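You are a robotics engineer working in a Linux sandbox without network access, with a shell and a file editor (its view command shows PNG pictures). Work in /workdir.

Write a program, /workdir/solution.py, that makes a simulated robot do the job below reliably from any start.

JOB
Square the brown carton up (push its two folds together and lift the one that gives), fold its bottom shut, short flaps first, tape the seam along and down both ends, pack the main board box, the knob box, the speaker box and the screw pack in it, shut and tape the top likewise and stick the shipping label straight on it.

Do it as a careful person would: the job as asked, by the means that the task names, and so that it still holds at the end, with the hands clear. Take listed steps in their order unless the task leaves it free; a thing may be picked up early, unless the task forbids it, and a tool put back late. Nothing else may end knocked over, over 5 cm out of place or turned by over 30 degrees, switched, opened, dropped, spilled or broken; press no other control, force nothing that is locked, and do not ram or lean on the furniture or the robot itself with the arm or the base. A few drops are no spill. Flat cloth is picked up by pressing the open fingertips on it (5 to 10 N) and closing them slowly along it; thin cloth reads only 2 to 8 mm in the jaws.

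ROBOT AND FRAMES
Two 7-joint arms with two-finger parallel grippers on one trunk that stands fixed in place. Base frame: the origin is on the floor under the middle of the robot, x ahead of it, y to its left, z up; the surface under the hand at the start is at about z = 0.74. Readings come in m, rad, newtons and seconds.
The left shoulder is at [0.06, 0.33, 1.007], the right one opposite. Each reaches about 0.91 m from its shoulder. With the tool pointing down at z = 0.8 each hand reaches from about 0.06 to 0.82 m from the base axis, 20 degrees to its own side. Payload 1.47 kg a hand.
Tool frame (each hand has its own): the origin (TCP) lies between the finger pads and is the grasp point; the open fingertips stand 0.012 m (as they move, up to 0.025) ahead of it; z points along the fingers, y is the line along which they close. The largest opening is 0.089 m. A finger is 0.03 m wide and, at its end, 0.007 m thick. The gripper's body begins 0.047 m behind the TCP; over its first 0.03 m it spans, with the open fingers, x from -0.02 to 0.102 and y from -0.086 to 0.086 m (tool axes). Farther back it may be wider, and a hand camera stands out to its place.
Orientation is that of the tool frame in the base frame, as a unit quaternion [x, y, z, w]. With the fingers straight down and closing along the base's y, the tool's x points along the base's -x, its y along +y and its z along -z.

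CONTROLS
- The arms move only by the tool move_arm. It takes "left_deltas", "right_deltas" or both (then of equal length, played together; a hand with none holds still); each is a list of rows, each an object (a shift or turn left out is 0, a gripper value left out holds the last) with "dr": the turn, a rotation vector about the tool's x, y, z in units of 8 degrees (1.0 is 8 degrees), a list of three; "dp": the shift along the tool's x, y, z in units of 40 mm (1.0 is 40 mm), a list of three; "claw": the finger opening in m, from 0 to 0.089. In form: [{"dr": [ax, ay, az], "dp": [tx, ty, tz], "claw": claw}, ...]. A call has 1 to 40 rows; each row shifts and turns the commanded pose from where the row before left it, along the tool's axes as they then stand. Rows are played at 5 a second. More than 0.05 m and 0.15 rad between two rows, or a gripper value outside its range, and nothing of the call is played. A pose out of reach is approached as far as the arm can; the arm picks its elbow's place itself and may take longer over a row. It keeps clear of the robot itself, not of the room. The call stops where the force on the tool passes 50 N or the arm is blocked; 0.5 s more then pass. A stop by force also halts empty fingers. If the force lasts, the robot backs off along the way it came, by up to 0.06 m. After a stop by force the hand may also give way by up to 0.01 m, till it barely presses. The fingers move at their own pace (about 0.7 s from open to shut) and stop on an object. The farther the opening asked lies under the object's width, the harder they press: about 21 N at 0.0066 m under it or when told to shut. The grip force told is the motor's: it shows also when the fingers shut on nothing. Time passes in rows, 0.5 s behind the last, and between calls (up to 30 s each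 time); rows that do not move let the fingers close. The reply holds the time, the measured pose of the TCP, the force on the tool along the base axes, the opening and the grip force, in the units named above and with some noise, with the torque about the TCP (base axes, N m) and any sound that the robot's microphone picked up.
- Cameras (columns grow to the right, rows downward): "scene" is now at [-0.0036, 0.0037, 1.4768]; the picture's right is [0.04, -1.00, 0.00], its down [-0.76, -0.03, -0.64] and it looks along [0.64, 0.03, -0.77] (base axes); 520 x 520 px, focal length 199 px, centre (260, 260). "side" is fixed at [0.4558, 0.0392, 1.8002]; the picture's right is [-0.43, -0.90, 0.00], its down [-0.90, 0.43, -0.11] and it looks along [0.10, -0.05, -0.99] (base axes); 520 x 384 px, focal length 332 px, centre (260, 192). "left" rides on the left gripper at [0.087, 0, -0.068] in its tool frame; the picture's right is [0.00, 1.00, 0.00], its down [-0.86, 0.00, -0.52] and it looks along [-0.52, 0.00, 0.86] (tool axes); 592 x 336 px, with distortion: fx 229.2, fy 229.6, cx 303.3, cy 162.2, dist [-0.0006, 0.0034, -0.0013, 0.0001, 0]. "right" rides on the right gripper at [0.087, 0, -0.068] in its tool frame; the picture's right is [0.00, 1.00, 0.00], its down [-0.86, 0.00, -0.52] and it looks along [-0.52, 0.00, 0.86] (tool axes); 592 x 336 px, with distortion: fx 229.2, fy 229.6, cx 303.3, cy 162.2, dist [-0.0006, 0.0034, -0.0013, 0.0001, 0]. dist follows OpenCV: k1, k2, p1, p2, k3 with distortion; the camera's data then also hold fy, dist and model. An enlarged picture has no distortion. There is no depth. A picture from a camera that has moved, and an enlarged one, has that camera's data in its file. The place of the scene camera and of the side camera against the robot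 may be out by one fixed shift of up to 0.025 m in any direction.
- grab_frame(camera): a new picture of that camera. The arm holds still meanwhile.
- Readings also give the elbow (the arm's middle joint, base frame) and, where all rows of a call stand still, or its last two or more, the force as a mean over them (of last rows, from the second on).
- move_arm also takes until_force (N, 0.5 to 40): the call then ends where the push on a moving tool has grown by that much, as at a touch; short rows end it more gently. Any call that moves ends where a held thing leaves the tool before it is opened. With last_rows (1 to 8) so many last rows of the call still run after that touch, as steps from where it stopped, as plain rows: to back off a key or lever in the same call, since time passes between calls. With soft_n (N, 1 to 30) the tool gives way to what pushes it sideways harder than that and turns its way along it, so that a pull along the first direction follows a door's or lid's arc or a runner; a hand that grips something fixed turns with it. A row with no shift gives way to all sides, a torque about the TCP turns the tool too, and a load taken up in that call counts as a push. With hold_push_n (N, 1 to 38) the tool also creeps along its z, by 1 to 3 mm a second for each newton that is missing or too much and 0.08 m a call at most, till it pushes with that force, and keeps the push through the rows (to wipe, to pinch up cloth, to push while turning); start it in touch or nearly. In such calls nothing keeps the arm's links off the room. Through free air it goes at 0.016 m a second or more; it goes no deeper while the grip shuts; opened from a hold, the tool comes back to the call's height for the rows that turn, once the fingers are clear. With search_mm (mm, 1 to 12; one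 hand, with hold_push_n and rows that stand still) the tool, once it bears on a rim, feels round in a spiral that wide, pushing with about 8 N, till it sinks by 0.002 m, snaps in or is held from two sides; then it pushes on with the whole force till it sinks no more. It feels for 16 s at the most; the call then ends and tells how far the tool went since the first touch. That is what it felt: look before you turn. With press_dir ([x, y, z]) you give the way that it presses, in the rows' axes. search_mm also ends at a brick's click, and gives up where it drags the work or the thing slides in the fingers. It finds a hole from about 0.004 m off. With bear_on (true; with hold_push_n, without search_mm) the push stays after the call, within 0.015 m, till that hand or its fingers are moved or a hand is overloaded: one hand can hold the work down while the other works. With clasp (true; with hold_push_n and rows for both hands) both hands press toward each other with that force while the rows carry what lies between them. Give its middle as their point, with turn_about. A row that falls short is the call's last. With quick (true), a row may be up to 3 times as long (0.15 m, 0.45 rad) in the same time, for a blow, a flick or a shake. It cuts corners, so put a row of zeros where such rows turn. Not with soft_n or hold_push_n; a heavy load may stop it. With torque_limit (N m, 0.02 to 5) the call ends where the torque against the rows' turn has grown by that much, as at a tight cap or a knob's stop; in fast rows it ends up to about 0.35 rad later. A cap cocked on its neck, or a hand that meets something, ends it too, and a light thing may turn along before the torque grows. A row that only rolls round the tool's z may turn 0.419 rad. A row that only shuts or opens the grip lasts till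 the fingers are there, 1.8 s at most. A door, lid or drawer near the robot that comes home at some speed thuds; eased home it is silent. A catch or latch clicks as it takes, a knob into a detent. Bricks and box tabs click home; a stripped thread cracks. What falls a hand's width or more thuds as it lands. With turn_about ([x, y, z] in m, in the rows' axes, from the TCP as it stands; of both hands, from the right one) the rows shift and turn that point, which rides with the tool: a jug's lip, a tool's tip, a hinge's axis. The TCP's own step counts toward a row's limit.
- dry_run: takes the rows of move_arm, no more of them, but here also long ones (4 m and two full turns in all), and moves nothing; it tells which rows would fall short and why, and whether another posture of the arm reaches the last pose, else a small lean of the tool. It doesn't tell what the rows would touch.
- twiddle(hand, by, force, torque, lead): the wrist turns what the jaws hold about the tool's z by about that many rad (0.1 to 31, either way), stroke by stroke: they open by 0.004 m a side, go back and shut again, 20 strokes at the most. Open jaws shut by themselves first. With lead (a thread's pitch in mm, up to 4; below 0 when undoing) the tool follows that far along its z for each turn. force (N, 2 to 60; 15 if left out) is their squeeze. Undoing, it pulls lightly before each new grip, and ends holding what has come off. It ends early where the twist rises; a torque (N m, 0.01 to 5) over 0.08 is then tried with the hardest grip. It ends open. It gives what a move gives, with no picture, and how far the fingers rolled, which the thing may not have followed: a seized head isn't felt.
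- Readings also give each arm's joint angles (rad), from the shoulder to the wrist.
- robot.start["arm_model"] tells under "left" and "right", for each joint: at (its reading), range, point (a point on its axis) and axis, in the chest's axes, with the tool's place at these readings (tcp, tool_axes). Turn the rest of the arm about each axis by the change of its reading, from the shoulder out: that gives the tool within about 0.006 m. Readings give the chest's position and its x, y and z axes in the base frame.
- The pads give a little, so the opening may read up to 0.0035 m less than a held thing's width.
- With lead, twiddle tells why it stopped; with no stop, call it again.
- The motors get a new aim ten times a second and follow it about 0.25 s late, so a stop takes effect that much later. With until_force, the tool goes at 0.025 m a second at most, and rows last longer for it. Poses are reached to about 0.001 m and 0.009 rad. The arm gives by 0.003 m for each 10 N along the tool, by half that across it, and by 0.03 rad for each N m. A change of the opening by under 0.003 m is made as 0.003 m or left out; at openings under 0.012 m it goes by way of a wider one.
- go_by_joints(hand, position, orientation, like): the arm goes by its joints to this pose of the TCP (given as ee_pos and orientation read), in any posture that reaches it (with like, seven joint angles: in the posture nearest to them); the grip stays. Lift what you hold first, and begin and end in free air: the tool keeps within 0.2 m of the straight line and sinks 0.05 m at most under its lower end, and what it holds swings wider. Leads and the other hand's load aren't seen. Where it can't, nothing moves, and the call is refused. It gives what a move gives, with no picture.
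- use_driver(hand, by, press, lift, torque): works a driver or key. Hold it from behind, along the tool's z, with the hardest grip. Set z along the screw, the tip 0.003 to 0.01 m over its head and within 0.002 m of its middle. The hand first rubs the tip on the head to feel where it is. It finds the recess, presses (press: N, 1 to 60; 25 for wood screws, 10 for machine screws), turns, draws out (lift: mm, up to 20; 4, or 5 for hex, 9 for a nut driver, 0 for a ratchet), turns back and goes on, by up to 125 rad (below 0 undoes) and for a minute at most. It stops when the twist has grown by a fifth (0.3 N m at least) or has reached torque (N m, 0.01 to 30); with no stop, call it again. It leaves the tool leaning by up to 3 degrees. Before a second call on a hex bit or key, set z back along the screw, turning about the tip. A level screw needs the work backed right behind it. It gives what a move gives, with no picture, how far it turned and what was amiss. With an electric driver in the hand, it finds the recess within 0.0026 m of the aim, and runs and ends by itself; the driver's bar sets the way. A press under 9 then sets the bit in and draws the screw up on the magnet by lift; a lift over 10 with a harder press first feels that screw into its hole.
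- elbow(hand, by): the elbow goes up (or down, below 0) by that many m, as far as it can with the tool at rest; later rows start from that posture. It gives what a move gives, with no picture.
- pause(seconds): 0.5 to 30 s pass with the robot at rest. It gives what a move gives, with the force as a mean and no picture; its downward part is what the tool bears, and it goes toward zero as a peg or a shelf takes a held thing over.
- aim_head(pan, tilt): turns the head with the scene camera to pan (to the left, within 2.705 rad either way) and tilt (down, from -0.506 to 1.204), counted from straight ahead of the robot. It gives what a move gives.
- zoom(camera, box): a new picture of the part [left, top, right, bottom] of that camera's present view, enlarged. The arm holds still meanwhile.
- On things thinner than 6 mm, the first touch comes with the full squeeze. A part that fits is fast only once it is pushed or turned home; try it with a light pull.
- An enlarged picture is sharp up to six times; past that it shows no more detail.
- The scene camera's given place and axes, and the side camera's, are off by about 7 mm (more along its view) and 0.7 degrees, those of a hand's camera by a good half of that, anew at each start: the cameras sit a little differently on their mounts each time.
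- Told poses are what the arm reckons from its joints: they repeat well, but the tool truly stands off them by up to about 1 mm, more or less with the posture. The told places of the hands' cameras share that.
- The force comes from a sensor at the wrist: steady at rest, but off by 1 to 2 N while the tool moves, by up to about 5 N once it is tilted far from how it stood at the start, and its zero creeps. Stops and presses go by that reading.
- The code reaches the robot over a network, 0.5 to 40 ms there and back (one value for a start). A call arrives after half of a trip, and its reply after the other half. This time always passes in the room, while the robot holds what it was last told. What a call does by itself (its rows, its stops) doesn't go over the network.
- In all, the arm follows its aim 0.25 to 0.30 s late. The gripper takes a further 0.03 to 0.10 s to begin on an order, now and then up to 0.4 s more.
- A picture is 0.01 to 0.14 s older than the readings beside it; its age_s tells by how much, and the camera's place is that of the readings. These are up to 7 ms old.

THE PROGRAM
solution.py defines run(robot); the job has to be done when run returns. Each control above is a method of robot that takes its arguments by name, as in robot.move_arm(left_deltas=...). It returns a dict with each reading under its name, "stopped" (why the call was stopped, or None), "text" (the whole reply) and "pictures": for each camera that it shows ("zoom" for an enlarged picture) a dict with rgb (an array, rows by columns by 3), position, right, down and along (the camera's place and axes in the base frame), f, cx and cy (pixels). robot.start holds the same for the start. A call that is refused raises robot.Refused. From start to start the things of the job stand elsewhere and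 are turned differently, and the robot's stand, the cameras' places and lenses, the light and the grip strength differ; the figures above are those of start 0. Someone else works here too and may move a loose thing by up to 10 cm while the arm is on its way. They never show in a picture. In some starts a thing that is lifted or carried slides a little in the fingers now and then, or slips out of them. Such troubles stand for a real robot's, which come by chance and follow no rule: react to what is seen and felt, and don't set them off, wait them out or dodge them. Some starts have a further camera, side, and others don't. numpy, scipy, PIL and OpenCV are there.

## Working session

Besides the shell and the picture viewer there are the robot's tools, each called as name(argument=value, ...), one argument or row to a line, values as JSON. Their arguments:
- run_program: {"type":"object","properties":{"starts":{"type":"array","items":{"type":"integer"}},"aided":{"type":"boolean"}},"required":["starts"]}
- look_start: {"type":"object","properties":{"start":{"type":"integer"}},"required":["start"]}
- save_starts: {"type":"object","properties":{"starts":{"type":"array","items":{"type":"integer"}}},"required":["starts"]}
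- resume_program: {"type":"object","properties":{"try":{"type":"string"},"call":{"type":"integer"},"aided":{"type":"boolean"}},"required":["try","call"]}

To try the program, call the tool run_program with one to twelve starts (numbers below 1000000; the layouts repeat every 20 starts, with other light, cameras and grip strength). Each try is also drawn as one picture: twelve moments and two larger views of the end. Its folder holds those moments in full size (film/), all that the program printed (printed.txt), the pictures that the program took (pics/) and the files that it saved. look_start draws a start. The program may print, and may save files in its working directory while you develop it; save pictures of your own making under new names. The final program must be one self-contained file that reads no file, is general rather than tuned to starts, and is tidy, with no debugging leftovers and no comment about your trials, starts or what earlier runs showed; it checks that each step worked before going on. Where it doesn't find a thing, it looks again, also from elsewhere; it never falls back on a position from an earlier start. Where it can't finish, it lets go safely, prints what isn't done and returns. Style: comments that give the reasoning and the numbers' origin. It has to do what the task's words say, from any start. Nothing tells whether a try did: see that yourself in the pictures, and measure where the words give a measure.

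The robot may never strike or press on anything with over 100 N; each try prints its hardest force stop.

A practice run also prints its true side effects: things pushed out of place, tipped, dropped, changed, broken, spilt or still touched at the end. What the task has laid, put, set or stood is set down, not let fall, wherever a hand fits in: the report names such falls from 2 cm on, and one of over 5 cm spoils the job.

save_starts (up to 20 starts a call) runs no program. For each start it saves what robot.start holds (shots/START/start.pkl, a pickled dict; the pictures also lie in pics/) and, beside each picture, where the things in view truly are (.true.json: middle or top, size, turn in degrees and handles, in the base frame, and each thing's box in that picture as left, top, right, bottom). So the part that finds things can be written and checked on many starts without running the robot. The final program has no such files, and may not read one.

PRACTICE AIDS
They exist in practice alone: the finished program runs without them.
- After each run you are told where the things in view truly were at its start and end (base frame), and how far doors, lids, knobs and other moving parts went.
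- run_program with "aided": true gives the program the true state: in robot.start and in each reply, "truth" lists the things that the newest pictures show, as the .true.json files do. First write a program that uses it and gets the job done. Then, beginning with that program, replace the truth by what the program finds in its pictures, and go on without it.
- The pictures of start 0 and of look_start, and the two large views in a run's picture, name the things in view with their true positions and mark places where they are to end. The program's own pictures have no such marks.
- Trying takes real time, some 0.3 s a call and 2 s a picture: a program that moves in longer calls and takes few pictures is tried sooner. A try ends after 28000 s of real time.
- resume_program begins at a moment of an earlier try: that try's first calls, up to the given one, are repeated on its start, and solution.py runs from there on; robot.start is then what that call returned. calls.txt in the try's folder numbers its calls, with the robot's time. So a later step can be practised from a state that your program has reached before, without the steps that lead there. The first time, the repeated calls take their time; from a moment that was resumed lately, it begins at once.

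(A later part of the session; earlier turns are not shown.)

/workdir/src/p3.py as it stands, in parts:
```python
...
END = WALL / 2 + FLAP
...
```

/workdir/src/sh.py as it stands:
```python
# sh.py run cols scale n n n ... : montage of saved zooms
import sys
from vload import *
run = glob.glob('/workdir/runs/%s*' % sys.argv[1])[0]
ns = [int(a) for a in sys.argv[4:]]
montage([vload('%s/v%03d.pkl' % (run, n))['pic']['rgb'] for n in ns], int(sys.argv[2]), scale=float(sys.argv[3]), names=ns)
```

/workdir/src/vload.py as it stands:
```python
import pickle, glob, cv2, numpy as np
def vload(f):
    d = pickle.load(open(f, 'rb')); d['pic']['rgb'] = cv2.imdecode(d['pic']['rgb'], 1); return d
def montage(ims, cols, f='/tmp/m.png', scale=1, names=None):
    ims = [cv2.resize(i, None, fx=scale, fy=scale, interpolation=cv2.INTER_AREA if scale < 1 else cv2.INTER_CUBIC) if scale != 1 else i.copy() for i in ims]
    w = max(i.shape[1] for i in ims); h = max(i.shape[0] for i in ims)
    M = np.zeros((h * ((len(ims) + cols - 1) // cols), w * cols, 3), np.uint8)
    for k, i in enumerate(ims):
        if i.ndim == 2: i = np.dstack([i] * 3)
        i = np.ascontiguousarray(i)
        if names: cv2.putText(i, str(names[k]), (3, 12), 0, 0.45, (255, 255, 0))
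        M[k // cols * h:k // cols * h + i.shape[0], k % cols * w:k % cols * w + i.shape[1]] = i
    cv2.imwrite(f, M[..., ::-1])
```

```bash
cd /workdir; for s in 0 3 4 7 9 15 17 19; do echo == $s; grep -E "TROUB|GAVE|Error|could not|^contains|^bite|REFUSED|^label|^in hand|^lean|^END" runs/048_start$s/log.txt | cut -c1-200; done
```

```text
== 0
bite 16.07068005570669 15.3883687854917
lean 3.824016881847024
in hand (array([-0.3, -0.3,  1.1]), array([-0.2,  1.8, -0.1])) 0.7891566265060241 0.003254299542539197
in hand (array([ 0.8, -0.3,  1.7]), array([-0.1,  1.2, -0.1])) 0.7823529411764706 0.0019014626544555603
   REFUSED 221 go_by_joints it found no way there; nothing moved
   REFUSED 222 go_by_joints it found no way there; nothing moved
   REFUSED 223 go_by_joints it found no way there; nothing moved
   REFUSED 224 go_by_joints it found no way there; nothing moved
   REFUSED 225 go_by_joints it found no way there; nothing moved
   REFUSED 226 go_by_joints it found no way there; nothing moved
   REFUSED 227 go_by_joints it found no way there; nothing moved
   REFUSED 228 go_by_joints it found no way there; nothing moved
   REFUSED 229 go_by_joints it found no way there; nothing moved
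   REFUSED 230 go_by_joints it found no way there; nothing moved
   REFUSED 231 go_by_joints it found no way there; nothing moved
   REFUSED 232 go_by_joints it found no way there; nothing moved
   REFUSED 233 go_by_joints it found no way there; nothing moved
   REFUSED 234 go_by_joints it found no way there; nothing moved
   REFUSED 235 go_by_joints it found no way there; nothing moved
   REFUSED 236 go_by_joints it found no way there; nothing moved
   REFUSED 237 go_by_joints it found no way there; nothing moved
   REFUSED 238 go_by_joints it found no way there; nothing moved
   REFUSED 239 go_by_joints it found no way there; nothing moved
   REFUSED 240 go_by_joints it found no way there; nothing moved
   REFUSED 241 go_by_joints it found no way there; nothing moved
TROUBLE call 286 the main board box is not where it was run/<lambda>/pack/take/expect
contains main board box 63.68 54.599999999999994
contains knob box 96.2 87.36000000000001
contains speaker box 119.68 108.52000000000001
contains screw pack 138.36 129.68
in hand (array([ 0.5, -0.2,  0.5]), array([ 0.1,  0.2, -0.1])) 0.7857142857142857 0.0007413854351530272
in hand (array([5.6, 0. , 1.3]), array([ 0.2,  1.2, -0.2])) 0.7891566265060241 0.006381318098740567
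label (array([-3.8,  0.7,  0. ]), array([0. , 0. , 0.7])) 1.0
END call 614 t=1173 cpu=107 ([0.53, -0.261, 0.79], 180.0, 90) ftf=90.1 rtf=89.9 rw=89.9
== 3
in hand (array([ 2.4, -0.9,  2.7]), array([-0.1,  0.4, -0.7])) 0.838150289017341 0.0038376429878916422
bite 15.601800355571848 14.78529202120751
lean 4.082796381915505
in hand (array([ 2.6, -1.9,  1. ]), array([ 0.2, -0.9, -1. ])) 0.7640449438202247 0.005567228611828944
in hand (array([ 8.9, -2.3,  0.6]), array([ 0.1, -0.5, -1. ])) 0.7457627118644068 0.009498018069134487
contains main board box 64.08 54.599999999999994
contains knob box 95.56 87.36000000000001
contains speaker box 120.04 108.52000000000001
contains screw pack 133.76 129.68
in hand (array([ 2.5, -2.3,  2. ]), array([-0. ,  0. , -0.8])) 0.7727272727272727 0.005034676145073164
in hand (array([ 2.5, -2.5,  2.4]), array([-0. ,  0. , -0.8])) 0.7771428571428571 0.005476516757893156
   REFUSED 520 go_by_joints it found no way there; nothing moved
   REFUSED 521 go_by_joints it found no way there; nothing moved
   REFUSED 522 go_by_joints it found no way there; nothing moved
   REFUSED 523 go_by_joints it found no way there; nothing moved
   REFUSED 524 go_by_joints it found no way there; nothing moved
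   REFUSED 525 go_by_joints it found no way there; nothing moved
   REFUSED 526 go_by_joints it found no way there; nothing moved
   REFUSED 527 go_by_joints it found no way there; nothing moved
   REFUSED 528 go_by_joints it found no way there; nothing moved
   REFUSED 529 go_by_joints it found no way there; nothing moved
   REFUSED 531 go_by_joints it found no way there; nothing moved
   REFUSED 532 go_by_joints it found no way there; nothing moved
   REFUSED 533 go_by_joints it found no way there; nothing moved
   REFUSED 534 go_by_joints it found no way there; nothing moved
   REFUSED 535 go_by_joints it found no way there; nothing moved
   REFUSED 536 go_by_joints it found no way there; nothing moved
   REFUSED 537 go_by_joints it found no way there; nothing moved
   REFUSED 538 go_by_joints it found no way there; nothing moved
   REFUSED 539 go_by_joints it found no way there; nothing moved
   REFUSED 540 go_by_joints it found no way there; nothing moved
   REFUSED 541 go_by_joints it found no way there; nothing moved
   REFUSED 542 go_by_joints it found no way there; nothing moved
   REFUSED 543 go_by_joints it found no way there; nothing moved
   REFUSED 544 go_by_joints it found no way there; nothing moved
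   REFUSED 545 go_by_joints it found no way there; nothing moved
   REFUSED 546 go_by_joints it found no way there; nothing moved
   REFUSED 547 go_by_joints it found no way there; nothing moved
   REFUSED 548 go_by_joints it found no way there; nothing moved
   REFUSED 549 go_by_joints it found no way there; nothing moved
   REFUSED 550 go_by_joints it found no way there; nothing moved
   REFUSED 551 go_by_joints it found no way there; nothing moved
   REFUSED 552 go_by_joints it found no way there; nothing moved
   REFUSED 553 go_by_joints it found no way there; nothing moved
   REFUSED 554 go_by_joints it found no way there; nothing moved
   REFUSED 555 go_by_joints it found no way there; nothing moved
   REFUSED 556 go_by_joints it found no way there; nothing moved
   REFUSED 557 go_by_joints it found no way there; nothing moved
   REFUSED 558 go_by_joints it found no way there; nothing moved
   REFUSED 559 go_by_joints it found no way there; nothing moved
   REFUSED 560 go_by_joints it found no way there; nothing moved
   REFUSED 561 go_by_joints it found no way there; nothing moved
   REFUSED 562 go_by_joints it found no way there; nothing moved
   REFUSED 563 go_by_joints it found no way there; nothing moved
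   REFUSED 564 go_by_joints it found no way there; nothing moved
   REFUSED 565 go_by_joints it found no way there; nothing moved
   REFUSED 566 go_by_joints it found no way there; nothing moved
   REFUSED 567 go_by_joints it found no way there; nothing moved
   REFUSED 568 go_by_joints it found no way there; nothing moved
   REFUSED 569 go_by_joints it found no way there; nothing moved
   REFUSED 570 go_by_joints it found no way there; nothing moved
   REFUSED 571 go_by_joints it found no way there; nothing moved
   REFUSED 572 go_by_joints it found no way there; nothing moved
   REFUSED 573 go_by_joints it found no way there; nothing moved
   REFUSED 574 go_by_joints it found no way there; nothing moved
   REFUSED 575 go_by_joints it found no way there; nothing moved
   REFUSED 576 go_by_joints it found no way there; nothing moved
   REFUSED 577 go_by_joints it found no way there; nothing moved
   REFUSED 578 go_by_joints it found no way there; nothing moved
   REFUSED 579 go_by_joints it found no way there; nothing moved
   REFUSED 580 go_by_joints it found no way there; nothing moved
   REFUSED 581 go_by_joints it found no way there; nothing moved
   REFUSED 582 go_by_joints it found no way there; nothing moved
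   REFUSED 583 go_by_joints it found no way there; nothing moved
   REFUSED 584 go_by_joints it found no way there; nothing moved
   REFUSED 585 go_by_joints it found no way there; nothing moved
   REFUSED 586 go_by_joints it found no way there; nothing moved
   REFUSED 587 go_by_joints it found no way there; nothing moved
TROUBLE call 587 the left hand finds no clear way run/lay_label/approach/reach
   REFUSED 589 go_by_joints it found no way there; nothing moved
   REFUSED 590 go_by_joints it found no way there; nothing moved
   REFUSED 591 go_by_joints it found no way there; nothing moved
   REFUSED 592 go_by_joints it found no way there; nothing moved
   REFUSED 593 go_by_joints it found no way there; nothing moved
   REFUSED 594 go_by_joints it found no way there; nothing moved
   REFUSED 595 go_by_joints it found no way there; nothing moved
   REFUSED 596 go_by_joints it found no way there; nothing moved
   REFUSED 597 go_by_joints it found no way there; nothing moved
   REFUSED 598 go_by_joints it found no way there; nothing moved
   REFUSED 599 go_by_joints it found no way there; nothing moved
   REFUSED 600 go_by_joints it found no way there; nothing moved
   REFUSED 601 go_by_joints it found no way there; nothing moved
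   REFUSED 602 go_by_joints it found no way there; nothing moved
   REFUSED 603 go_by_joints it found no way there; nothing moved
   REFUSED 604 go_by_joints it found no way there; nothing moved
   REFUSED 605 go_by_joints it found no way there; nothing moved
   REFUSED 606 go_by_joints it found no way there; nothing moved
   REFUSED 607 go_by_joints it found no way there; nothing moved
   REFUSED 608 go_by_joints it found no way there; nothing moved
   REFUSED 609 go_by_joints it found no way there; nothing moved
   REFUSED 610 go_by_joints it found no way there; nothing moved
   REFUSED 611 go_by_joints it found no way there; nothing moved
   REFUSED 612 go_by_joints it found no way there; nothing moved
   REFUSED 613 go_by_joints it found no way there; nothing moved
   REFUSED 615 go_by_joints it found no way there; nothing moved
   REFUSED 616 go_by_joints it found no way there; nothing moved
   REFUSED 617 go_by_joints it found no way there; nothing moved
   REFUSED 618 go_by_joints it found no way there; nothing moved
   REFUSED 619 go_by_joints it found no way there; nothing moved
   REFUSED 620 go_by_joints it found no way there; nothing moved
   REFUSED 621 go_by_joints it found no way there; nothing moved
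   REFUSED 622 go_by_joints it found no way there; nothing moved
   REFUSED 623 go_by_joints it found no way there; nothing moved
   REFUSED 624 go_by_joints it found no way there; nothing moved
   REFUSED 625 go_by_joints it found no way there; nothing moved
   REFUSED 626 go_by_joints it found no way there; nothing moved
   REFUSED 627 go_by_joints it found no way there; nothing moved
   REFUSED 628 go_by_joints it found no way there; nothing moved
   REFUSED 629 go_by_joints it found no way there; nothing moved
   REFUSED 630 go_by_joints it found no way there; nothing moved
   REFUSED 631 go_by_joints it found no way there; nothing moved
   REFUSED 632 go_by_joints it found no way there; nothing moved
   REFUSED 633 go_by_joints it found no way there; nothing moved
   REFUSED 634 go_by_joints it found no way there; nothing moved
   REFUSED 635 go_by_joints it found no way there; nothing moved
   REFUSED 636 go_by_joints it found no way there; nothing moved
   REFUSED 637 go_by_joints it found no way there; nothing moved
   REFUSED 638 go_by_joints it found no way there; nothing moved
   REFUSED 639 go_by_joints it found no way there; nothing moved
   REFUSED 640 go_by_joints it found no way there; nothing moved
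   REFUSED 641 go_by_joints it found no way there; nothing moved
   REFUSED 642 go_by_joints it found no way there; nothing moved
   REFUSED 643 go_by_joints it found no way there; nothing moved
   REFUSED 644 go_by_joints it found no way there; nothing moved
   REFUSED 645 go_by_joints it found no way there; nothing moved
   REFUSED 646 go_by_joints it found no way there; nothing moved
   REFUSED 647 go_by_joints it found no way there; nothing moved
   REFUSED 648 go_by_joints it found no way there; nothing moved
   REFUSED 649 go_by_joints it found no way there; nothing moved
   REFUSED 650 go_by_joints it found no way there; nothing moved
   REFUSED 651 go_by_joints it found no way there; nothing moved
   REFUSED 652 go_by_joints it found no way there; nothing moved
   REFUSED 653 go_by_joints it found no way there; nothing moved
   REFUSED 654 go_by_joints it found no way there; nothing moved
   REFUSED 655 go_by_joints it found no way there; nothing moved
   REFUSED 656 go_by_joints it found no way there; nothing moved
   REFUSED 657 go_by_joints it found no way there; nothing moved
   REFUSED 658 go_by_joints it found no way there; nothing moved
   REFUSED 659 go_by_joints it found no way there; nothing moved
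   REFUSED 660 go_by_joints it found no way there; nothing moved
   REFUSED 661 go_by_joints it found no way there; nothing moved
   REFUSED 662 go_by_joints it found no way there; nothing moved
   REFUSED 663 go_by_joints it found no way there; nothing moved
   REFUSED 664 go_by_joints it found no way there; nothing moved
   REFUSED 665 go_by_joints it found no way there; nothing moved
   REFUSED 666 go_by_joints it found no way there; nothing moved
   REFUSED 667 go_by_joints it found no way there; nothing moved
   REFUSED 668 go_by_joints it found no way there; nothing moved
   REFUSED 669 go_by_joints it found no way there; nothing moved
   REFUSED 670 go_by_joints it found no way there; nothing moved
   REFUSED 671 go_by_joints it found no way there; nothing moved
   REFUSED 672 go_by_joints it found no way there; nothing moved
   REFUSED 673 go_by_joints it found no way there; nothing moved
   REFUSED 674 go_by_joints it found no way there; nothing moved
   REFUSED 675 go_by_joints it found no way there; nothing moved
   REFUSED 676 go_by_joints it found no way there; nothing moved
   REFUSED 677 go_by_joints it found no way there; nothing moved
   REFUSED 678 go_by_joints it found no way there; nothing moved
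   REFUSED 679 go_by_joints it found no way there; nothing moved
   REFUSED 680 go_by_joints it found no way there; nothing moved
   REFUSED 681 go_by_joints it found no way there; nothing moved
   REFUSED 682 go_by_joints it found no way there; nothing moved
   REFUSED 683 go_by_joints it found no way there; nothing moved
   REFUSED 684 go_by_joints it found no way there; nothing moved
   REFUSED 685 go_by_joints it found no way there; nothing moved
   REFUSED 686 go_by_joints it found no way there; nothing moved
   REFUSED 687 go_by_joints it found no way there; nothing moved
   REFUSED 688 go_by_joints it found no way there; nothing moved
   REFUSED 689 go_by_joints it found no way there; nothing moved
The left hand could not get clear: the left hand finds no clear way
   REFUSED 692 go_by_joints it found no way there; nothing moved
   REFUSED 693 go_by_joints it found no way there; nothing moved
   REFUSED 694 go_by_joints it found no way there; nothing moved
   REFUSED 695 go_by_joints it found no way there; nothing moved
   REFUSED 696 go_by_joints it found no way there; nothing moved
   REFUSED 697 go_by_joints it found no way there; nothing moved
   REFUSED 698 go_by_joints it found no way there; nothing moved
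   REFUSED 699 go_by_joints it found no way there; nothing moved
   REFUSED 700 go_by_joints it found no way there; nothing moved
   REFUSED 701 go_by_joints it found no way there; nothing moved
   REFUSED 702 go_by_joints it found no way there; nothing moved
   REFUSED 703 go_by_joints it found no way there; nothing moved
   REFUSED 704 go_by_joints it found no way there; nothing moved
   REFUSED 705 go_by_joints it found no way there; nothing moved
   REFUSED 706 go_by_joints it found no way there; nothing moved
< truncated lines 233-730 >
...ts it found no way there; nothing moved
   REFUSED 1210 go_by_joints it found no way there; nothing moved
   REFUSED 1211 go_by_joints it found no way there; nothing moved
   REFUSED 1212 go_by_joints it found no way there; nothing moved
   REFUSED 1213 go_by_joints it found no way there; nothing moved
   REFUSED 1214 go_by_joints it found no way there; nothing moved
   REFUSED 1215 go_by_joints it found no way there; nothing moved
   REFUSED 1216 go_by_joints it found no way there; nothing moved
   REFUSED 1217 go_by_joints it found no way there; nothing moved
   REFUSED 1218 go_by_joints it found no way there; nothing moved
   REFUSED 1219 go_by_joints it found no way there; nothing moved
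   REFUSED 1220 go_by_joints it found no way there; nothing moved
   REFUSED 1221 go_by_joints it found no way there; nothing moved
   REFUSED 1222 go_by_joints it found no way there; nothing moved
   REFUSED 1223 go_by_joints it found no way there; nothing moved
   REFUSED 1224 go_by_joints it found no way there; nothing moved
   REFUSED 1225 go_by_joints it found no way there; nothing moved
   REFUSED 1226 go_by_joints it found no way there; nothing moved
   REFUSED 1227 go_by_joints it found no way there; nothing moved
   REFUSED 1228 go_by_joints it found no way there; nothing moved
   REFUSED 1229 go_by_joints it found no way there; nothing moved
   REFUSED 1230 go_by_joints it found no way there; nothing moved
   REFUSED 1231 go_by_joints it found no way there; nothing moved
   REFUSED 1232 go_by_joints it found no way there; nothing moved
   REFUSED 1233 go_by_joints it found no way there; nothing moved
   REFUSED 1234 go_by_joints it found no way there; nothing moved
   REFUSED 1235 go_by_joints it found no way there; nothing moved
   REFUSED 1236 go_by_joints it found no way there; nothing moved
   REFUSED 1237 go_by_joints it found no way there; nothing moved
   REFUSED 1238 go_by_joints it found no way there; nothing moved
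   REFUSED 1239 go_by_joints it found no way there; nothing moved
   REFUSED 1240 go_by_joints it found no way there; nothing moved
   REFUSED 1241 go_by_joints it found no way there; nothing moved
   REFUSED 1242 go_by_joints it found no way there; nothing moved
   REFUSED 1243 go_by_joints it found no way there; nothing moved
   REFUSED 1244 go_by_joints it found no way there; nothing moved
   REFUSED 1245 go_by_joints it found no way there; nothing moved
   REFUSED 1246 go_by_joints it found no way there; nothing moved
   REFUSED 1247 go_by_joints it found no way there; nothing moved
   REFUSED 1248 go_by_joints it found no way there; nothing moved
   REFUSED 1249 go_by_joints it found no way there; nothing moved
   REFUSED 1250 go_by_joints it found no way there; nothing moved
   REFUSED 1251 go_by_joints it found no way there; nothing moved
   REFUSED 1252 go_by_joints it found no way there; nothing moved
   REFUSED 1253 go_by_joints it found no way there; nothing moved
   REFUSED 1254 go_by_joints it found no way there; nothing moved
   REFUSED 1255 go_by_joints it found no way there; nothing moved
   REFUSED 1256 go_by_joints it found no way there; nothing moved
   REFUSED 1257 go_by_joints it found no way there; nothing moved
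   REFUSED 1258 go_by_joints it found no way there; nothing moved
   REFUSED 1259 go_by_joints it found no way there; nothing moved
   REFUSED 1260 go_by_joints it found no way there; nothing moved
The left hand could not get clear: the left hand finds no clear way
   REFUSED 1263 go_by_joints it found no way there; nothing moved
   REFUSED 1264 go_by_joints it found no way there; nothing moved
   REFUSED 1265 go_by_joints it found no way there; nothing moved
   REFUSED 1266 go_by_joints it found no way there; nothing moved
   REFUSED 1267 go_by_joints it found no way there; nothing moved
   REFUSED 1268 go_by_joints it found no way there; nothing moved
   REFUSED 1269 go_by_joints it found no way there; nothing moved
   REFUSED 1270 go_by_joints it found no way there; nothing moved
   REFUSED 1271 go_by_joints it found no way there; nothing moved
   REFUSED 1272 go_by_joints it found no way there; nothing moved
   REFUSED 1273 go_by_joints it found no way there; nothing moved
   REFUSED 1274 go_by_joints it found no way there; nothing moved
   REFUSED 1275 go_by_joints it found no way there; nothing moved
   REFUSED 1276 go_by_joints it found no way there; nothing moved
   REFUSED 1277 go_by_joints it found no way there; nothing moved
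   REFUSED 1278 go_by_joints it found no way there; nothing moved
   REFUSED 1279 go_by_joints it found no way there; nothing moved
   REFUSED 1280 go_by_joints it found no way there; nothing moved
   REFUSED 1281 go_by_joints it found no way there; nothing moved
   REFUSED 1282 go_by_joints it found no way there; nothing moved
   REFUSED 1283 go_by_joints it found no way there; nothing moved
   REFUSED 1284 go_by_joints it found no way there; nothing moved
   REFUSED 1285 go_by_joints it found no way there; nothing moved
   REFUSED 1286 go_by_joints it found no way there; nothing moved
   REFUSED 1287 go_by_joints it found no way there; nothing moved
   REFUSED 1288 go_by_joints it found no way there; nothing moved
   REFUSED 1289 go_by_joints it found no way there; nothing moved
   REFUSED 1290 go_by_joints it found no way there; nothing moved
   REFUSED 1291 go_by_joints it found no way there; nothing moved
   REFUSED 1292 go_by_joints it found no way there; nothing moved
   REFUSED 1293 go_by_joints it found no way there; nothing moved
   REFUSED 1294 go_by_joints it found no way there; nothing moved
   REFUSED 1295 go_by_joints it found no way there; nothing moved
   REFUSED 1296 go_by_joints it found no way there; nothing moved
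   REFUSED 1297 go_by_joints it found no way there; nothing moved
   REFUSED 1298 go_by_joints it found no way there; nothing moved
   REFUSED 1299 go_by_joints it found no way there; nothing moved
   REFUSED 1300 go_by_joints it found no way there; nothing moved
   REFUSED 1301 go_by_joints it found no way there; nothing moved
   REFUSED 1302 go_by_joints it found no way there; nothing moved
   REFUSED 1303 go_by_joints it found no way there; nothing moved
   REFUSED 1304 go_by_joints it found no way there; nothing moved
   REFUSED 1305 go_by_joints it found no way there; nothing moved
   REFUSED 1306 go_by_joints it found no way there; nothing moved
   REFUSED 1307 go_by_joints it found no way there; nothing moved
   REFUSED 1308 go_by_joints it found no way there; nothing moved
   REFUSED 1309 go_by_joints it found no way there; nothing moved
   REFUSED 1310 go_by_joints it found no way there; nothing moved
   REFUSED 1311 go_by_joints it found no way there; nothing moved
   REFUSED 1312 go_by_joints it found no way there; nothing moved
   REFUSED 1313 go_by_joints it found no way there; nothing moved
   REFUSED 1314 go_by_joints it found no way there; nothing moved
   REFUSED 1315 go_by_joints it found no way there; nothing moved
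   REFUSED 1316 go_by_joints it found no way there; nothing moved
   REFUSED 1317 go_by_joints it found no way there; nothing moved
   REFUSED 1318 go_by_joints it found no way there; nothing moved
   REFUSED 1319 go_by_joints it found no way there; nothing moved
   REFUSED 1320 go_by_joints it found no way there; nothing moved
   REFUSED 1321 go_by_joints it found no way there; nothing moved
   REFUSED 1322 go_by_joints it found no way there; nothing moved
   REFUSED 1323 go_by_joints it found no way there; nothing moved
   REFUSED 1324 go_by_joints it found no way there; nothing moved
   REFUSED 1325 go_by_joints it found no way there; nothing moved
   REFUSED 1326 go_by_joints it found no way there; nothing moved
   REFUSED 1327 go_by_joints it found no way there; nothing moved
   REFUSED 1328 go_by_joints it found no way there; nothing moved
   REFUSED 1329 go_by_joints it found no way there; nothing moved
   REFUSED 1330 go_by_joints it found no way there; nothing moved
   REFUSED 1331 go_by_joints it found no way there; nothing moved
   REFUSED 1332 go_by_joints it found no way there; nothing moved
   REFUSED 1333 go_by_joints it found no way there; nothing moved
   REFUSED 1334 go_by_joints it found no way there; nothing moved
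   REFUSED 1335 go_by_joints it found no way there; nothing moved
   REFUSED 1336 go_by_joints it found no way there; nothing moved
   REFUSED 1337 go_by_joints it found no way there; nothing moved
   REFUSED 1338 go_by_joints it found no way there; nothing moved
   REFUSED 1339 go_by_joints it found no way there; nothing moved
   REFUSED 1340 go_by_joints it found no way there; nothing moved
   REFUSED 1341 go_by_joints it found no way there; nothing moved
   REFUSED 1342 go_by_joints it found no way there; nothing moved
   REFUSED 1343 go_by_joints it found no way there; nothing moved
   REFUSED 1344 go_by_joints it found no way there; nothing moved
   REFUSED 1345 go_by_joints it found no way there; nothing moved
   REFUSED 1346 go_by_joints it found no way there; nothing moved
   REFUSED 1347 go_by_joints it found no way there; nothing moved
   REFUSED 1348 go_by_joints it found no way there; nothing moved
   REFUSED 1349 go_by_joints it found no way there; nothing moved
   REFUSED 1350 go_by_joints it found no way there; nothing moved
   REFUSED 1351 go_by_joints it found no way there; nothing moved
   REFUSED 1352 go_by_joints it found no way there; nothing moved
   REFUSED 1353 go_by_joints it found no way there; nothing moved
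   REFUSED 1354 go_by_joints it found no way there; nothing moved
   REFUSED 1355 go_by_joints it found no way there; nothing moved
   REFUSED 1356 go_by_joints it found no way there; nothing moved
   REFUSED 1357 go_by_joints it found no way there; nothing moved
   REFUSED 1358 go_by_joints it found no way there; nothing moved
   REFUSED 1359 go_by_joints it found no way there; nothing moved
   REFUSED 1360 go_by_joints it found no way there; nothing moved
   REFUSED 1361 go_by_joints it found no way there; nothing moved
   REFUSED 1362 go_by_joints it found no way there; nothing moved
The left hand could not get clear: the left hand finds no clear way
GAVE UP
END call 1363 t=1094 cpu=117 ([0.502, -0.262, 0.79], 180.0, 90) ftf=90.2 rtf=90.0 rw=88.8
== 4
bite 13.42105168779687 13.334996319053618
lean 3.9888845209271553
in hand (array([ 2.5, -2.2,  1.6]), array([-0.1,  1.1, -0.7])) 0.8152173913043478 0.00470253077384014
in hand (array([ 2.4, -2.3,  2.4]), array([ 0.3,  0.8, -0.9])) 0.8064516129032258 0.005161823630809756
contains main board box 63.92 54.599999999999994
contains knob box 96.24000000000001 87.36000000000001
contains speaker box 119.36 108.52000000000001
contains screw pack 135.56 129.68
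in hand (array([ 1.2, -2.1,  2.4]), array([ 0.2,  1.2, -0.6])) 0.8108108108108109 0.003942992808106938
in hand (array([ 4.4, -2.2,  1.8]), array([ 0.2,  2. , -0.9])) 0.8108108108108109 0.007171311899080728
label (array([-3.2, -2.2,  0. ]), array([ 0. ,  0. , -0.2])) 1.0
END call 531 t=1057 cpu=84 ([0.531, -0.26, 0.79], 180.0, 90) ftf=90.1 rtf=89.9 rw=88.5
== 7
bite 13.780650073033767 13.313166110522555
lean 3.99352180056147
TROUBLE call 157 the left hand does not reach that far run/tape/approach/reach/transit/expect
TROUBLE call 166 the left hand does not reach that far run/tape/approach/reach/transit/expect
TROUBLE call 172 the left hand does not reach that far run/tape/approach/reach/transit/expect
GAVE UP
END call 176 t=326 cpu=46 ([0.528, -0.297, 0.879], 0.0, 90) bbf=52.8 fbf=52.1 ftf=0.6 lbf=88.2 ltf=0.3 lw=89.2
== 9
bite 17.70748816448297 17.229110341306804
lean 3.8576647988150845
in hand (array([ 4.1, -1.2,  1.7]), array([ 0.1,  1.6, -0.8])) 0.807909604519774 0.005841673226565415
TROUBLE call 161 the gun slipped out of the fingers run/tape/run_gun/move/play/call/call
TROUBLE call 199 the gun is not to be seen run/tape/locate/expect
TROUBLE call 235 the gun is not to be seen run/tape/locate/expect
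GAVE UP
END call 239 t=431 cpu=54 ([0.508, -0.214, 0.879], -9.0, 90) fbf=52.5 ftf=0.1 lbf=87.6 lw=89.9
== 15
TROUBLE call 45 the main board box is not where it was run/make_room/move_aside/take/expect
bite 22.845081357883327 24.003199816484198
lean 3.8686774101246395
TROUBLE call 117 a move ended early: left hand out of reach, approached as far as the arm can: row 10 (row 10: joint 7 at its end (1 is at the shoulder); short by 0.004 m and 0.035 rad) run/tip_up/car
The left hand could not get clear: a move ended early: left hand out of reach, approached as far as the arm can: row 2 (row 2: joint 3, 7 at its end (1 is at the shoulder); short by 0.008 m and 0.0 ra
The left hand could not get clear: a move ended early: left hand out of reach, approached as far as the arm can: row 1 (row 1: joint 3, 7 at its end (1 is at the shoulder); short by 0.012 m and 0.0 ra
   REFUSED 128 go_by_joints it found no way there; nothing moved
TROUBLE call 145 the carton is not to be seen run/tip_up/carry/approach/locate/expect
TROUBLE call 161 the carton is not to be seen run/tip_up/locate/expect
GAVE UP
END call 165 t=288 cpu=62 ([0.306, -0.168, 0.742], -90.0, 0) bbf=0.3 btf=0.2 bw=134.0
== 17
bite 14.466537659308935 14.37540295736228
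lean 3.842875760566216
in hand (array([ 0.7, -2. ,  1.2]), array([ 0.8,  1.1, -0.7])) 0.8152173913043478 0.004695645082696824
in hand (array([ 1. , -2.1,  1.6]), array([ 1.1,  0.7, -0.8])) 0.8108108108108109 0.004603496212169524
contains main board box 62.92 54.599999999999994
contains knob box 95.56 87.36000000000001
contains speaker box 103.44 108.52000000000001
contains screw pack 117.36 129.68
in hand (array([ 1.7, -1.9,  1. ]), array([ 0.7,  0.9, -0.6])) 0.8152173913043478 0.004342601168155809
in hand (array([ 1.7, -2.1,  1.7]), array([ 1.2,  0.2, -0.6])) 0.8097826086956522 0.00450127640899999
label (array([-2.1,  1.1,  0. ]), array([ 0. ,  0. , -1.8])) 1.0
END call 549 t=1083 cpu=97 ([0.5, -0.261, 0.79], 179.0, 90) ftf=90.1 rtf=89.9 rw=89.0
== 19
in hand (array([1.3, 0.3, 1.2]), array([ 0.2, -0.4, -0. ])) 0.847457627118644 0.0021515740103194973
bite 16.26294133247848 15.563140784590958
lean 4.084291958958
in hand (array([ 1.5, -0.1,  0.4]), array([ 0.1, -0.3,  0. ])) 0.776536312849162 0.0017155625985097326
in hand (array([ 5.5, -0.5,  1.1]), array([-0.1, -0.4, -0. ])) 0.7584269662921348 0.0057437491212096615
TROUBLE call 276 the main board box slipped out of the fingers run/<lambda>/pack/move/play/call/call
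contains main board box 0.0 54.599999999999994
contains main board box 63.120000000000005 54.599999999999994
contains knob box 96.64 87.36000000000001
contains speaker box 121.96000000000001 108.52000000000001
contains screw pack 138.24 129.68
in hand (array([ 0.8, -0.6,  1.8]), array([0.1, 0.4, 0.2])) 0.7865168539325843 0.0013067207943066722
in hand (array([ 0.8, -0.3,  1.8]), array([0.1, 0.3, 0.2])) 0.7796610169491526 0.001444670965454809
label (array([-2.1, -0.2,  0. ]), array([0. , 0. , 1.7])) 1.0
END call 582 t=1127 cpu=90 ([0.496, -0.262, 0.79], 180.0, 90) ftf=90.1 rtf=89.9 rw=89.4
```

```bash
cd /workdir; cat > src/sm.sh <<'E'
#!/bin/bash
# sm.sh RUN : short summary of a batch
for d in /workdir/runs/$1_*; do echo "== $(basename $d) refused $(grep -c REFUSED $d/log.txt)"; grep -E "TROUB|GAVE|Error|could not|^label|^END" $d/log.txt | cut -c1-170 | head -${2:-8}; done
E
chmod +x src/sm.sh
grep -v REFUSED runs/048_start9/log.txt | sed -n '/^#8/,$p' | cut -c1-220 | head -70
```

```text
#8 tape the bottom: call 137 t=266 cpu=30
  look 139 carton scene [  0.503  -0.205 178.635] 0.92 err 2.6 -1.5 -1.4 ([0.499, -0.295, 0.879], 0.0, 90) bbf=53.2 btf=1.4 bw=92.1 fbf=52.3 lbf=88.9 ltf=-0.0 lw=87.9 rbf=89.0 rw=87.9
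  look 140 gun scene [ 0.586 -0.524 18.323] 0.97  
   joints 141 left [ 0.8  0.8  0.5  0.7 -0.4  1.7 -2.1] t=278
seam -0.005096551724138032
  look 146 carton scene [  0.502  -0.205 178.478] 0.78 err 2.3 -0.3 -1.5 ([0.499, -0.297, 0.879], 0.0, 90) bbf=90.2 btf=0.3 bw=92.1 fbf=90.1 ftf=1.9 lbf=89.9 ltf=-0.0 lw=87.9 rbf=89.9
  look 151 gun right [ 0.588 -0.523 18.098] 0.78 err -1.8 -1.5 -0.9 
    held 155 gun [ 1.7 16.8 29.3] tilt 1 0 yaw 1
    held 156 gun [ 1.1 17.3 29.6] tilt 90 91 yaw 0
    held 157 gun [ 0.9 17.4 29.7] tilt 90 90 yaw -0
    held 158 gun [ 4.9 17.8 28. ] tilt 91 90 yaw 7
    held 159 gun [ 4.9 17.9 28. ] tilt 91 90 yaw 7
    held 160 gun [ 4.9 17.9 28. ] tilt 91 90 yaw 7
in hand (array([ 4.1, -1.2,  1.7]), array([ 0.1,  1.6, -0.8])) 0.807909604519774 0.005841673226565415
TROUBLE call 161 the gun slipped out of the fingers run/tape/run_gun/move/play/call/call
   !! call 164 move_arm ['stopped in row 1 (left hand): the held thing left the tool; the commanded pose is now the measured one']
   joints 165 left [-0.1 -0.5 -0.2  2.1 -0.1  1.5 -0.3] t=323
  look 172 carton scene [  0.523  -0.173 173.154] 0.98 err 0.3 -0.3 -0.8 ([0.514, -0.264, 0.879], -6.0, 90) bbf=52.7 fbf=52.7 ftf=0.3 lbf=87.6 ltf=-0.0 lw=89.9 rbf=87.6
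  look 173 gun scene NONE 0.21  
  look 174 gun scene NONE 0.21  
  look 178 gun right NONE 0.43  
  look 183 gun right NONE 0.00  
  look 188 gun right NONE 0.20  
   joints 190 right [-0.2  0.4  0.5  1.8 -0.4  0.5  0.2] t=359
  look 193 gun right NONE 0.47  
   joints 194 right [-0.1 -0.5 -0.3  2.1 -0.1  1.5 -0.3] t=365
  look 198 gun right NONE 0.35  
TROUBLE call 199 the gun is not to be seen run/tape/locate/expect
  look 204 carton scene [  0.524  -0.121 169.876] 0.96 err 0.6 0.5 -0.1 ([0.507, -0.212, 0.879], -10.0, 90) fbf=52.7 ftf=-0.4 lbf=87.7 lw=90.0
  look 205 gun scene NONE 0.33  
  look 206 gun scene NONE 0.30  
  look 210 gun right NONE 0.42  
  look 218 gun right NONE 0.00  
  look 224 gun right NONE 0.13  
   joints 226 right [-0.2  0.4  0.5  1.8 -0.4  0.5  0.2] t=413
  look 229 gun right NONE 0.47  
   joints 230 right [-0.1 -0.5 -0.3  2.1 -0.1  1.5 -0.3] t=419
  look 234 gun right NONE 0.34  
TROUBLE call 235 the gun is not to be seen run/tape/locate/expect
GAVE UP
END call 239 t=431 cpu=54 ([0.508, -0.214, 0.879], -9.0, 90) fbf=52.5 ftf=0.1 lbf=87.6 lw=89.9
```

View /workdir/runs/048_start9/film.png

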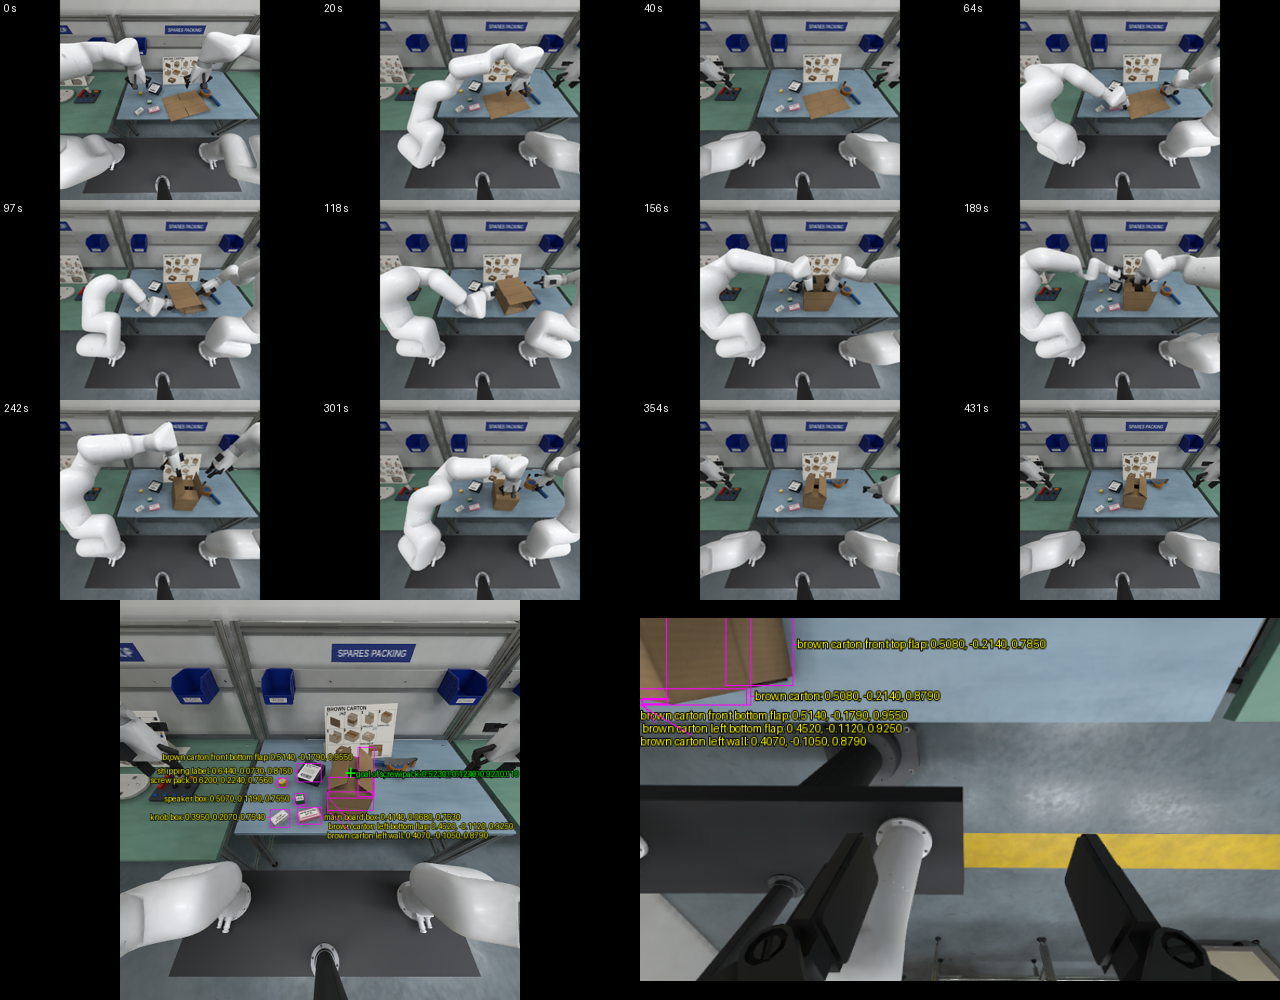

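```bash
cd /workdir/src; python3 sh.py 048_start9 3 0.9 173 178 188 193 198 205; awk '$1>=155 && $1<=171 && $2 ~ /^t=/ {p=1} $1>171 && $2 ~ /^t=/ {p=0} p' ../runs/048_start9/replies.txt | cut -c1-260
```

```text
155 t=300.6 run/tape/take/move {} 
    right aim [0.5497, -0.535, 0.878] ee_po=[0.5498, -0.5351, 0.878] conta=[-0.1, -0.1, -3.8] torqu=[-0.16, 0.22, 0.02] gripp=0.0219 joint=[0.117, 0.353, -0.562, 1.913, 0.223, 0.948, -0.871] g=24.7
156 t=305.0 run_gun/reach/transit/move {} 
    right aim [0.4655, -0.3634, 1.156] ee_po=[0.4639, -0.3643, 1.1558] conta=[0.0, 0.0, -3.5] torqu=[-0.16, 0.3, 0.0] gripp=0.0219 joint=[-0.265, 0.175, -0.469, 1.899, 1.267, 2.22, -0.037] g=24.9
157 t=306.8 run/tape/run_gun/move {} 
    right aim [0.4655, -0.3634, 1.156] ee_po=[0.4659, -0.3631, 1.1563] conta=[-0.4, 0.0, -3.3] mean =[-0.25, 0.01, -3.34] torqu=[-0.19, 0.3, -0.06] gripp=0.0219 joint=[-0.262, 0.173, -0.468, 1.892, 1.262, 2.21, -0.04] g=24.5
158 t=309.6 run/tape/run_gun/move {} 
    right aim [0.6052, -0.3671, 1.2119] ee_po=[0.6049, -0.3671, 1.2125] conta=[-0.1, -0.2, -3.6] mean =[0.12, -0.22, -3.27] torqu=[-0.13, 0.15, -0.02] gripp=0.0219 joint=[-0.271, 0.553, -0.424, 1.274, 1.63, 2.208, 1.141] g=25.2
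159 t=310.6 run/tape/run_gun/gun_has_slid/view {'seconds': 0.5} 
    left aim [0.4277, -0.2045, 0.9448] ee_po=[0.4278, -0.2045, 0.9444] conta=[-0.8, 0.1, 13.6] mean =[-0.85, 0.09, 13.66] torqu=[0.05, 0.08, -0.01] gripp=0.0732 joint=[0.634, 0.716, 0.543, 1.178, -0.356, 1.33, -2.021] g=5.1
    right aim [0.6052, -0.3671, 1.2119] ee_po=[0.6048, -0.3671, 1.2125] conta=[-0.1, -0.2, -3.6] mean =[-0.05, -0.13, -3.59] torqu=[-0.14, 0.15, -0.02] gripp=0.0219 joint=[-0.271, 0.553, -0.424, 1.274, 1.63, 2.208, 1.141] g=25.2
162 t=318.4 <module>/run/let_go/grip {} 
    left aim [0.4278, -0.2043, 0.9444] ee_po=[0.4276, -0.2036, 0.9401] conta=[-0.6, 0.2, 8.5] mean =[-0.62, 0.21, 8.55] torqu=[0.08, 0.02, -0.02] gripp=0.084 joint=[0.632, 0.714, 0.539, 1.192, -0.36, 1.319, -2.019] g=3.0
163 t=319.3 run/let_go/leave/move {} 
    left aim [0.4276, -0.2041, 0.9744] ee_po=[0.428, -0.2032, 0.9659] conta=[-0.3, 0.0, 3.2] torqu=[0.03, -0.01, -0.02] gripp=0.0816 joint=[0.649, 0.719, 0.543, 1.105, -0.351, 1.405, -2.032] g=0.8
164 t=320.1 _run_code/<module>/run/let_go {} stopped in row 1 (left hand): the held thing left the tool; the commanded pose is now the measured one
    left aim [0.428, -0.2032, 1.04] ee_po=[0.4268, -0.2025, 0.9828] conta=[0.3, 0.0, -0.4] torqu=[-0.01, 0.03, -0.01] gripp=0.0813 joint=[0.661, 0.719, 0.543, 1.052, -0.349, 1.459, -2.037] g=0.1
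165 t=323.2 run/let_go/park/reach/transit {'hand': 'left'} 
    left aim [0.4268, -0.2025, 0.9828] ee_po=[0.3593, 0.4801, 1.0998] conta=[0.1, -0.4, -0.1] torqu=[0.04, 0.02, 0.0] gripp=0.0813 joint=[-0.161, -0.492, -0.222, 2.112, -0.106, 1.513, -0.349] g=0.1
166 t=324.6 <module>/run/let_go/grip {} 
    right aim [0.6258, -0.3039, 1.1872] ee_po=[0.6259, -0.3039, 1.187] conta=[-0.1, 0.0, 0.9] mean =[-0.14, -0.01, 0.88] torqu=[-0.16, 0.02, -0.02] gripp=0.0081 joint=[-0.154, 0.515, -0.386, 1.384, 1.6, 2.07, 1.079] g=0.1
167 t=325.5 run/let_go/leave/move {} 
    right aim [0.625, -0.3339, 1.1873] ee_po=[0.625, -0.3338, 1.1868] conta=[-0.2, -0.2, 0.8] torqu=[-0.14, 0.02, -0.05] gripp=0.0081 joint=[-0.218, 0.564, -0.387, 1.314, 1.607, 2.126, 1.094] g=0.1
168 t=326.3 _run_code/<module>/run/let_go {} 
    right aim [0.625, -0.3338, 1.1868] ee_po=[0.6248, -0.3334, 1.1871] conta=[-0.1, -0.1, 0.8] mean =[-0.22, -0.07, 0.84] torqu=[-0.14, 0.02, -0.02] gripp=0.0081 joint=[-0.218, 0.564, -0.387, 1.314, 1.607, 2.126, 1.094] g=0.0
169 t=330.2 park/reach/transit/move {} 
    right aim [0.36, -0.48, 1.1] ee_po=[0.3612, -0.4809, 1.0996] conta=[-0.3, 0.4, 0.5] torqu=[-0.07, -0.04, 0.03] gripp=0.0081 joint=[0.129, -0.532, -0.429, 2.101, -0.215, 1.534, -0.237] g=0.0
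170 t=331.0 _run_code/<module>/run/let_go {} 
    left aim [0.36, 0.4802, 1.0998] ee_po=[0.361, 0.4799, 1.0997] conta=[0.2, -0.4, 0.1] torqu=[0.03, 0.02, 0.0] gripp=0.0813 joint=[-0.161, -0.489, -0.222, 2.108, -0.106, 1.511, -0.349] g=0.1
171 t=331.8 _run_code/<module>/run/let_go {} 
    right aim [0.3612, -0.4809, 1.0997] ee_po=[0.3612, -0.4809, 1.0997] conta=[-0.3, 0.2, 0.5] torqu=[-0.04, -0.04, 0.03] gripp=0.0081 joint=[0.129, -0.532, -0.429, 2.1, -0.213, 1.536, -0.237] g=0.0
```

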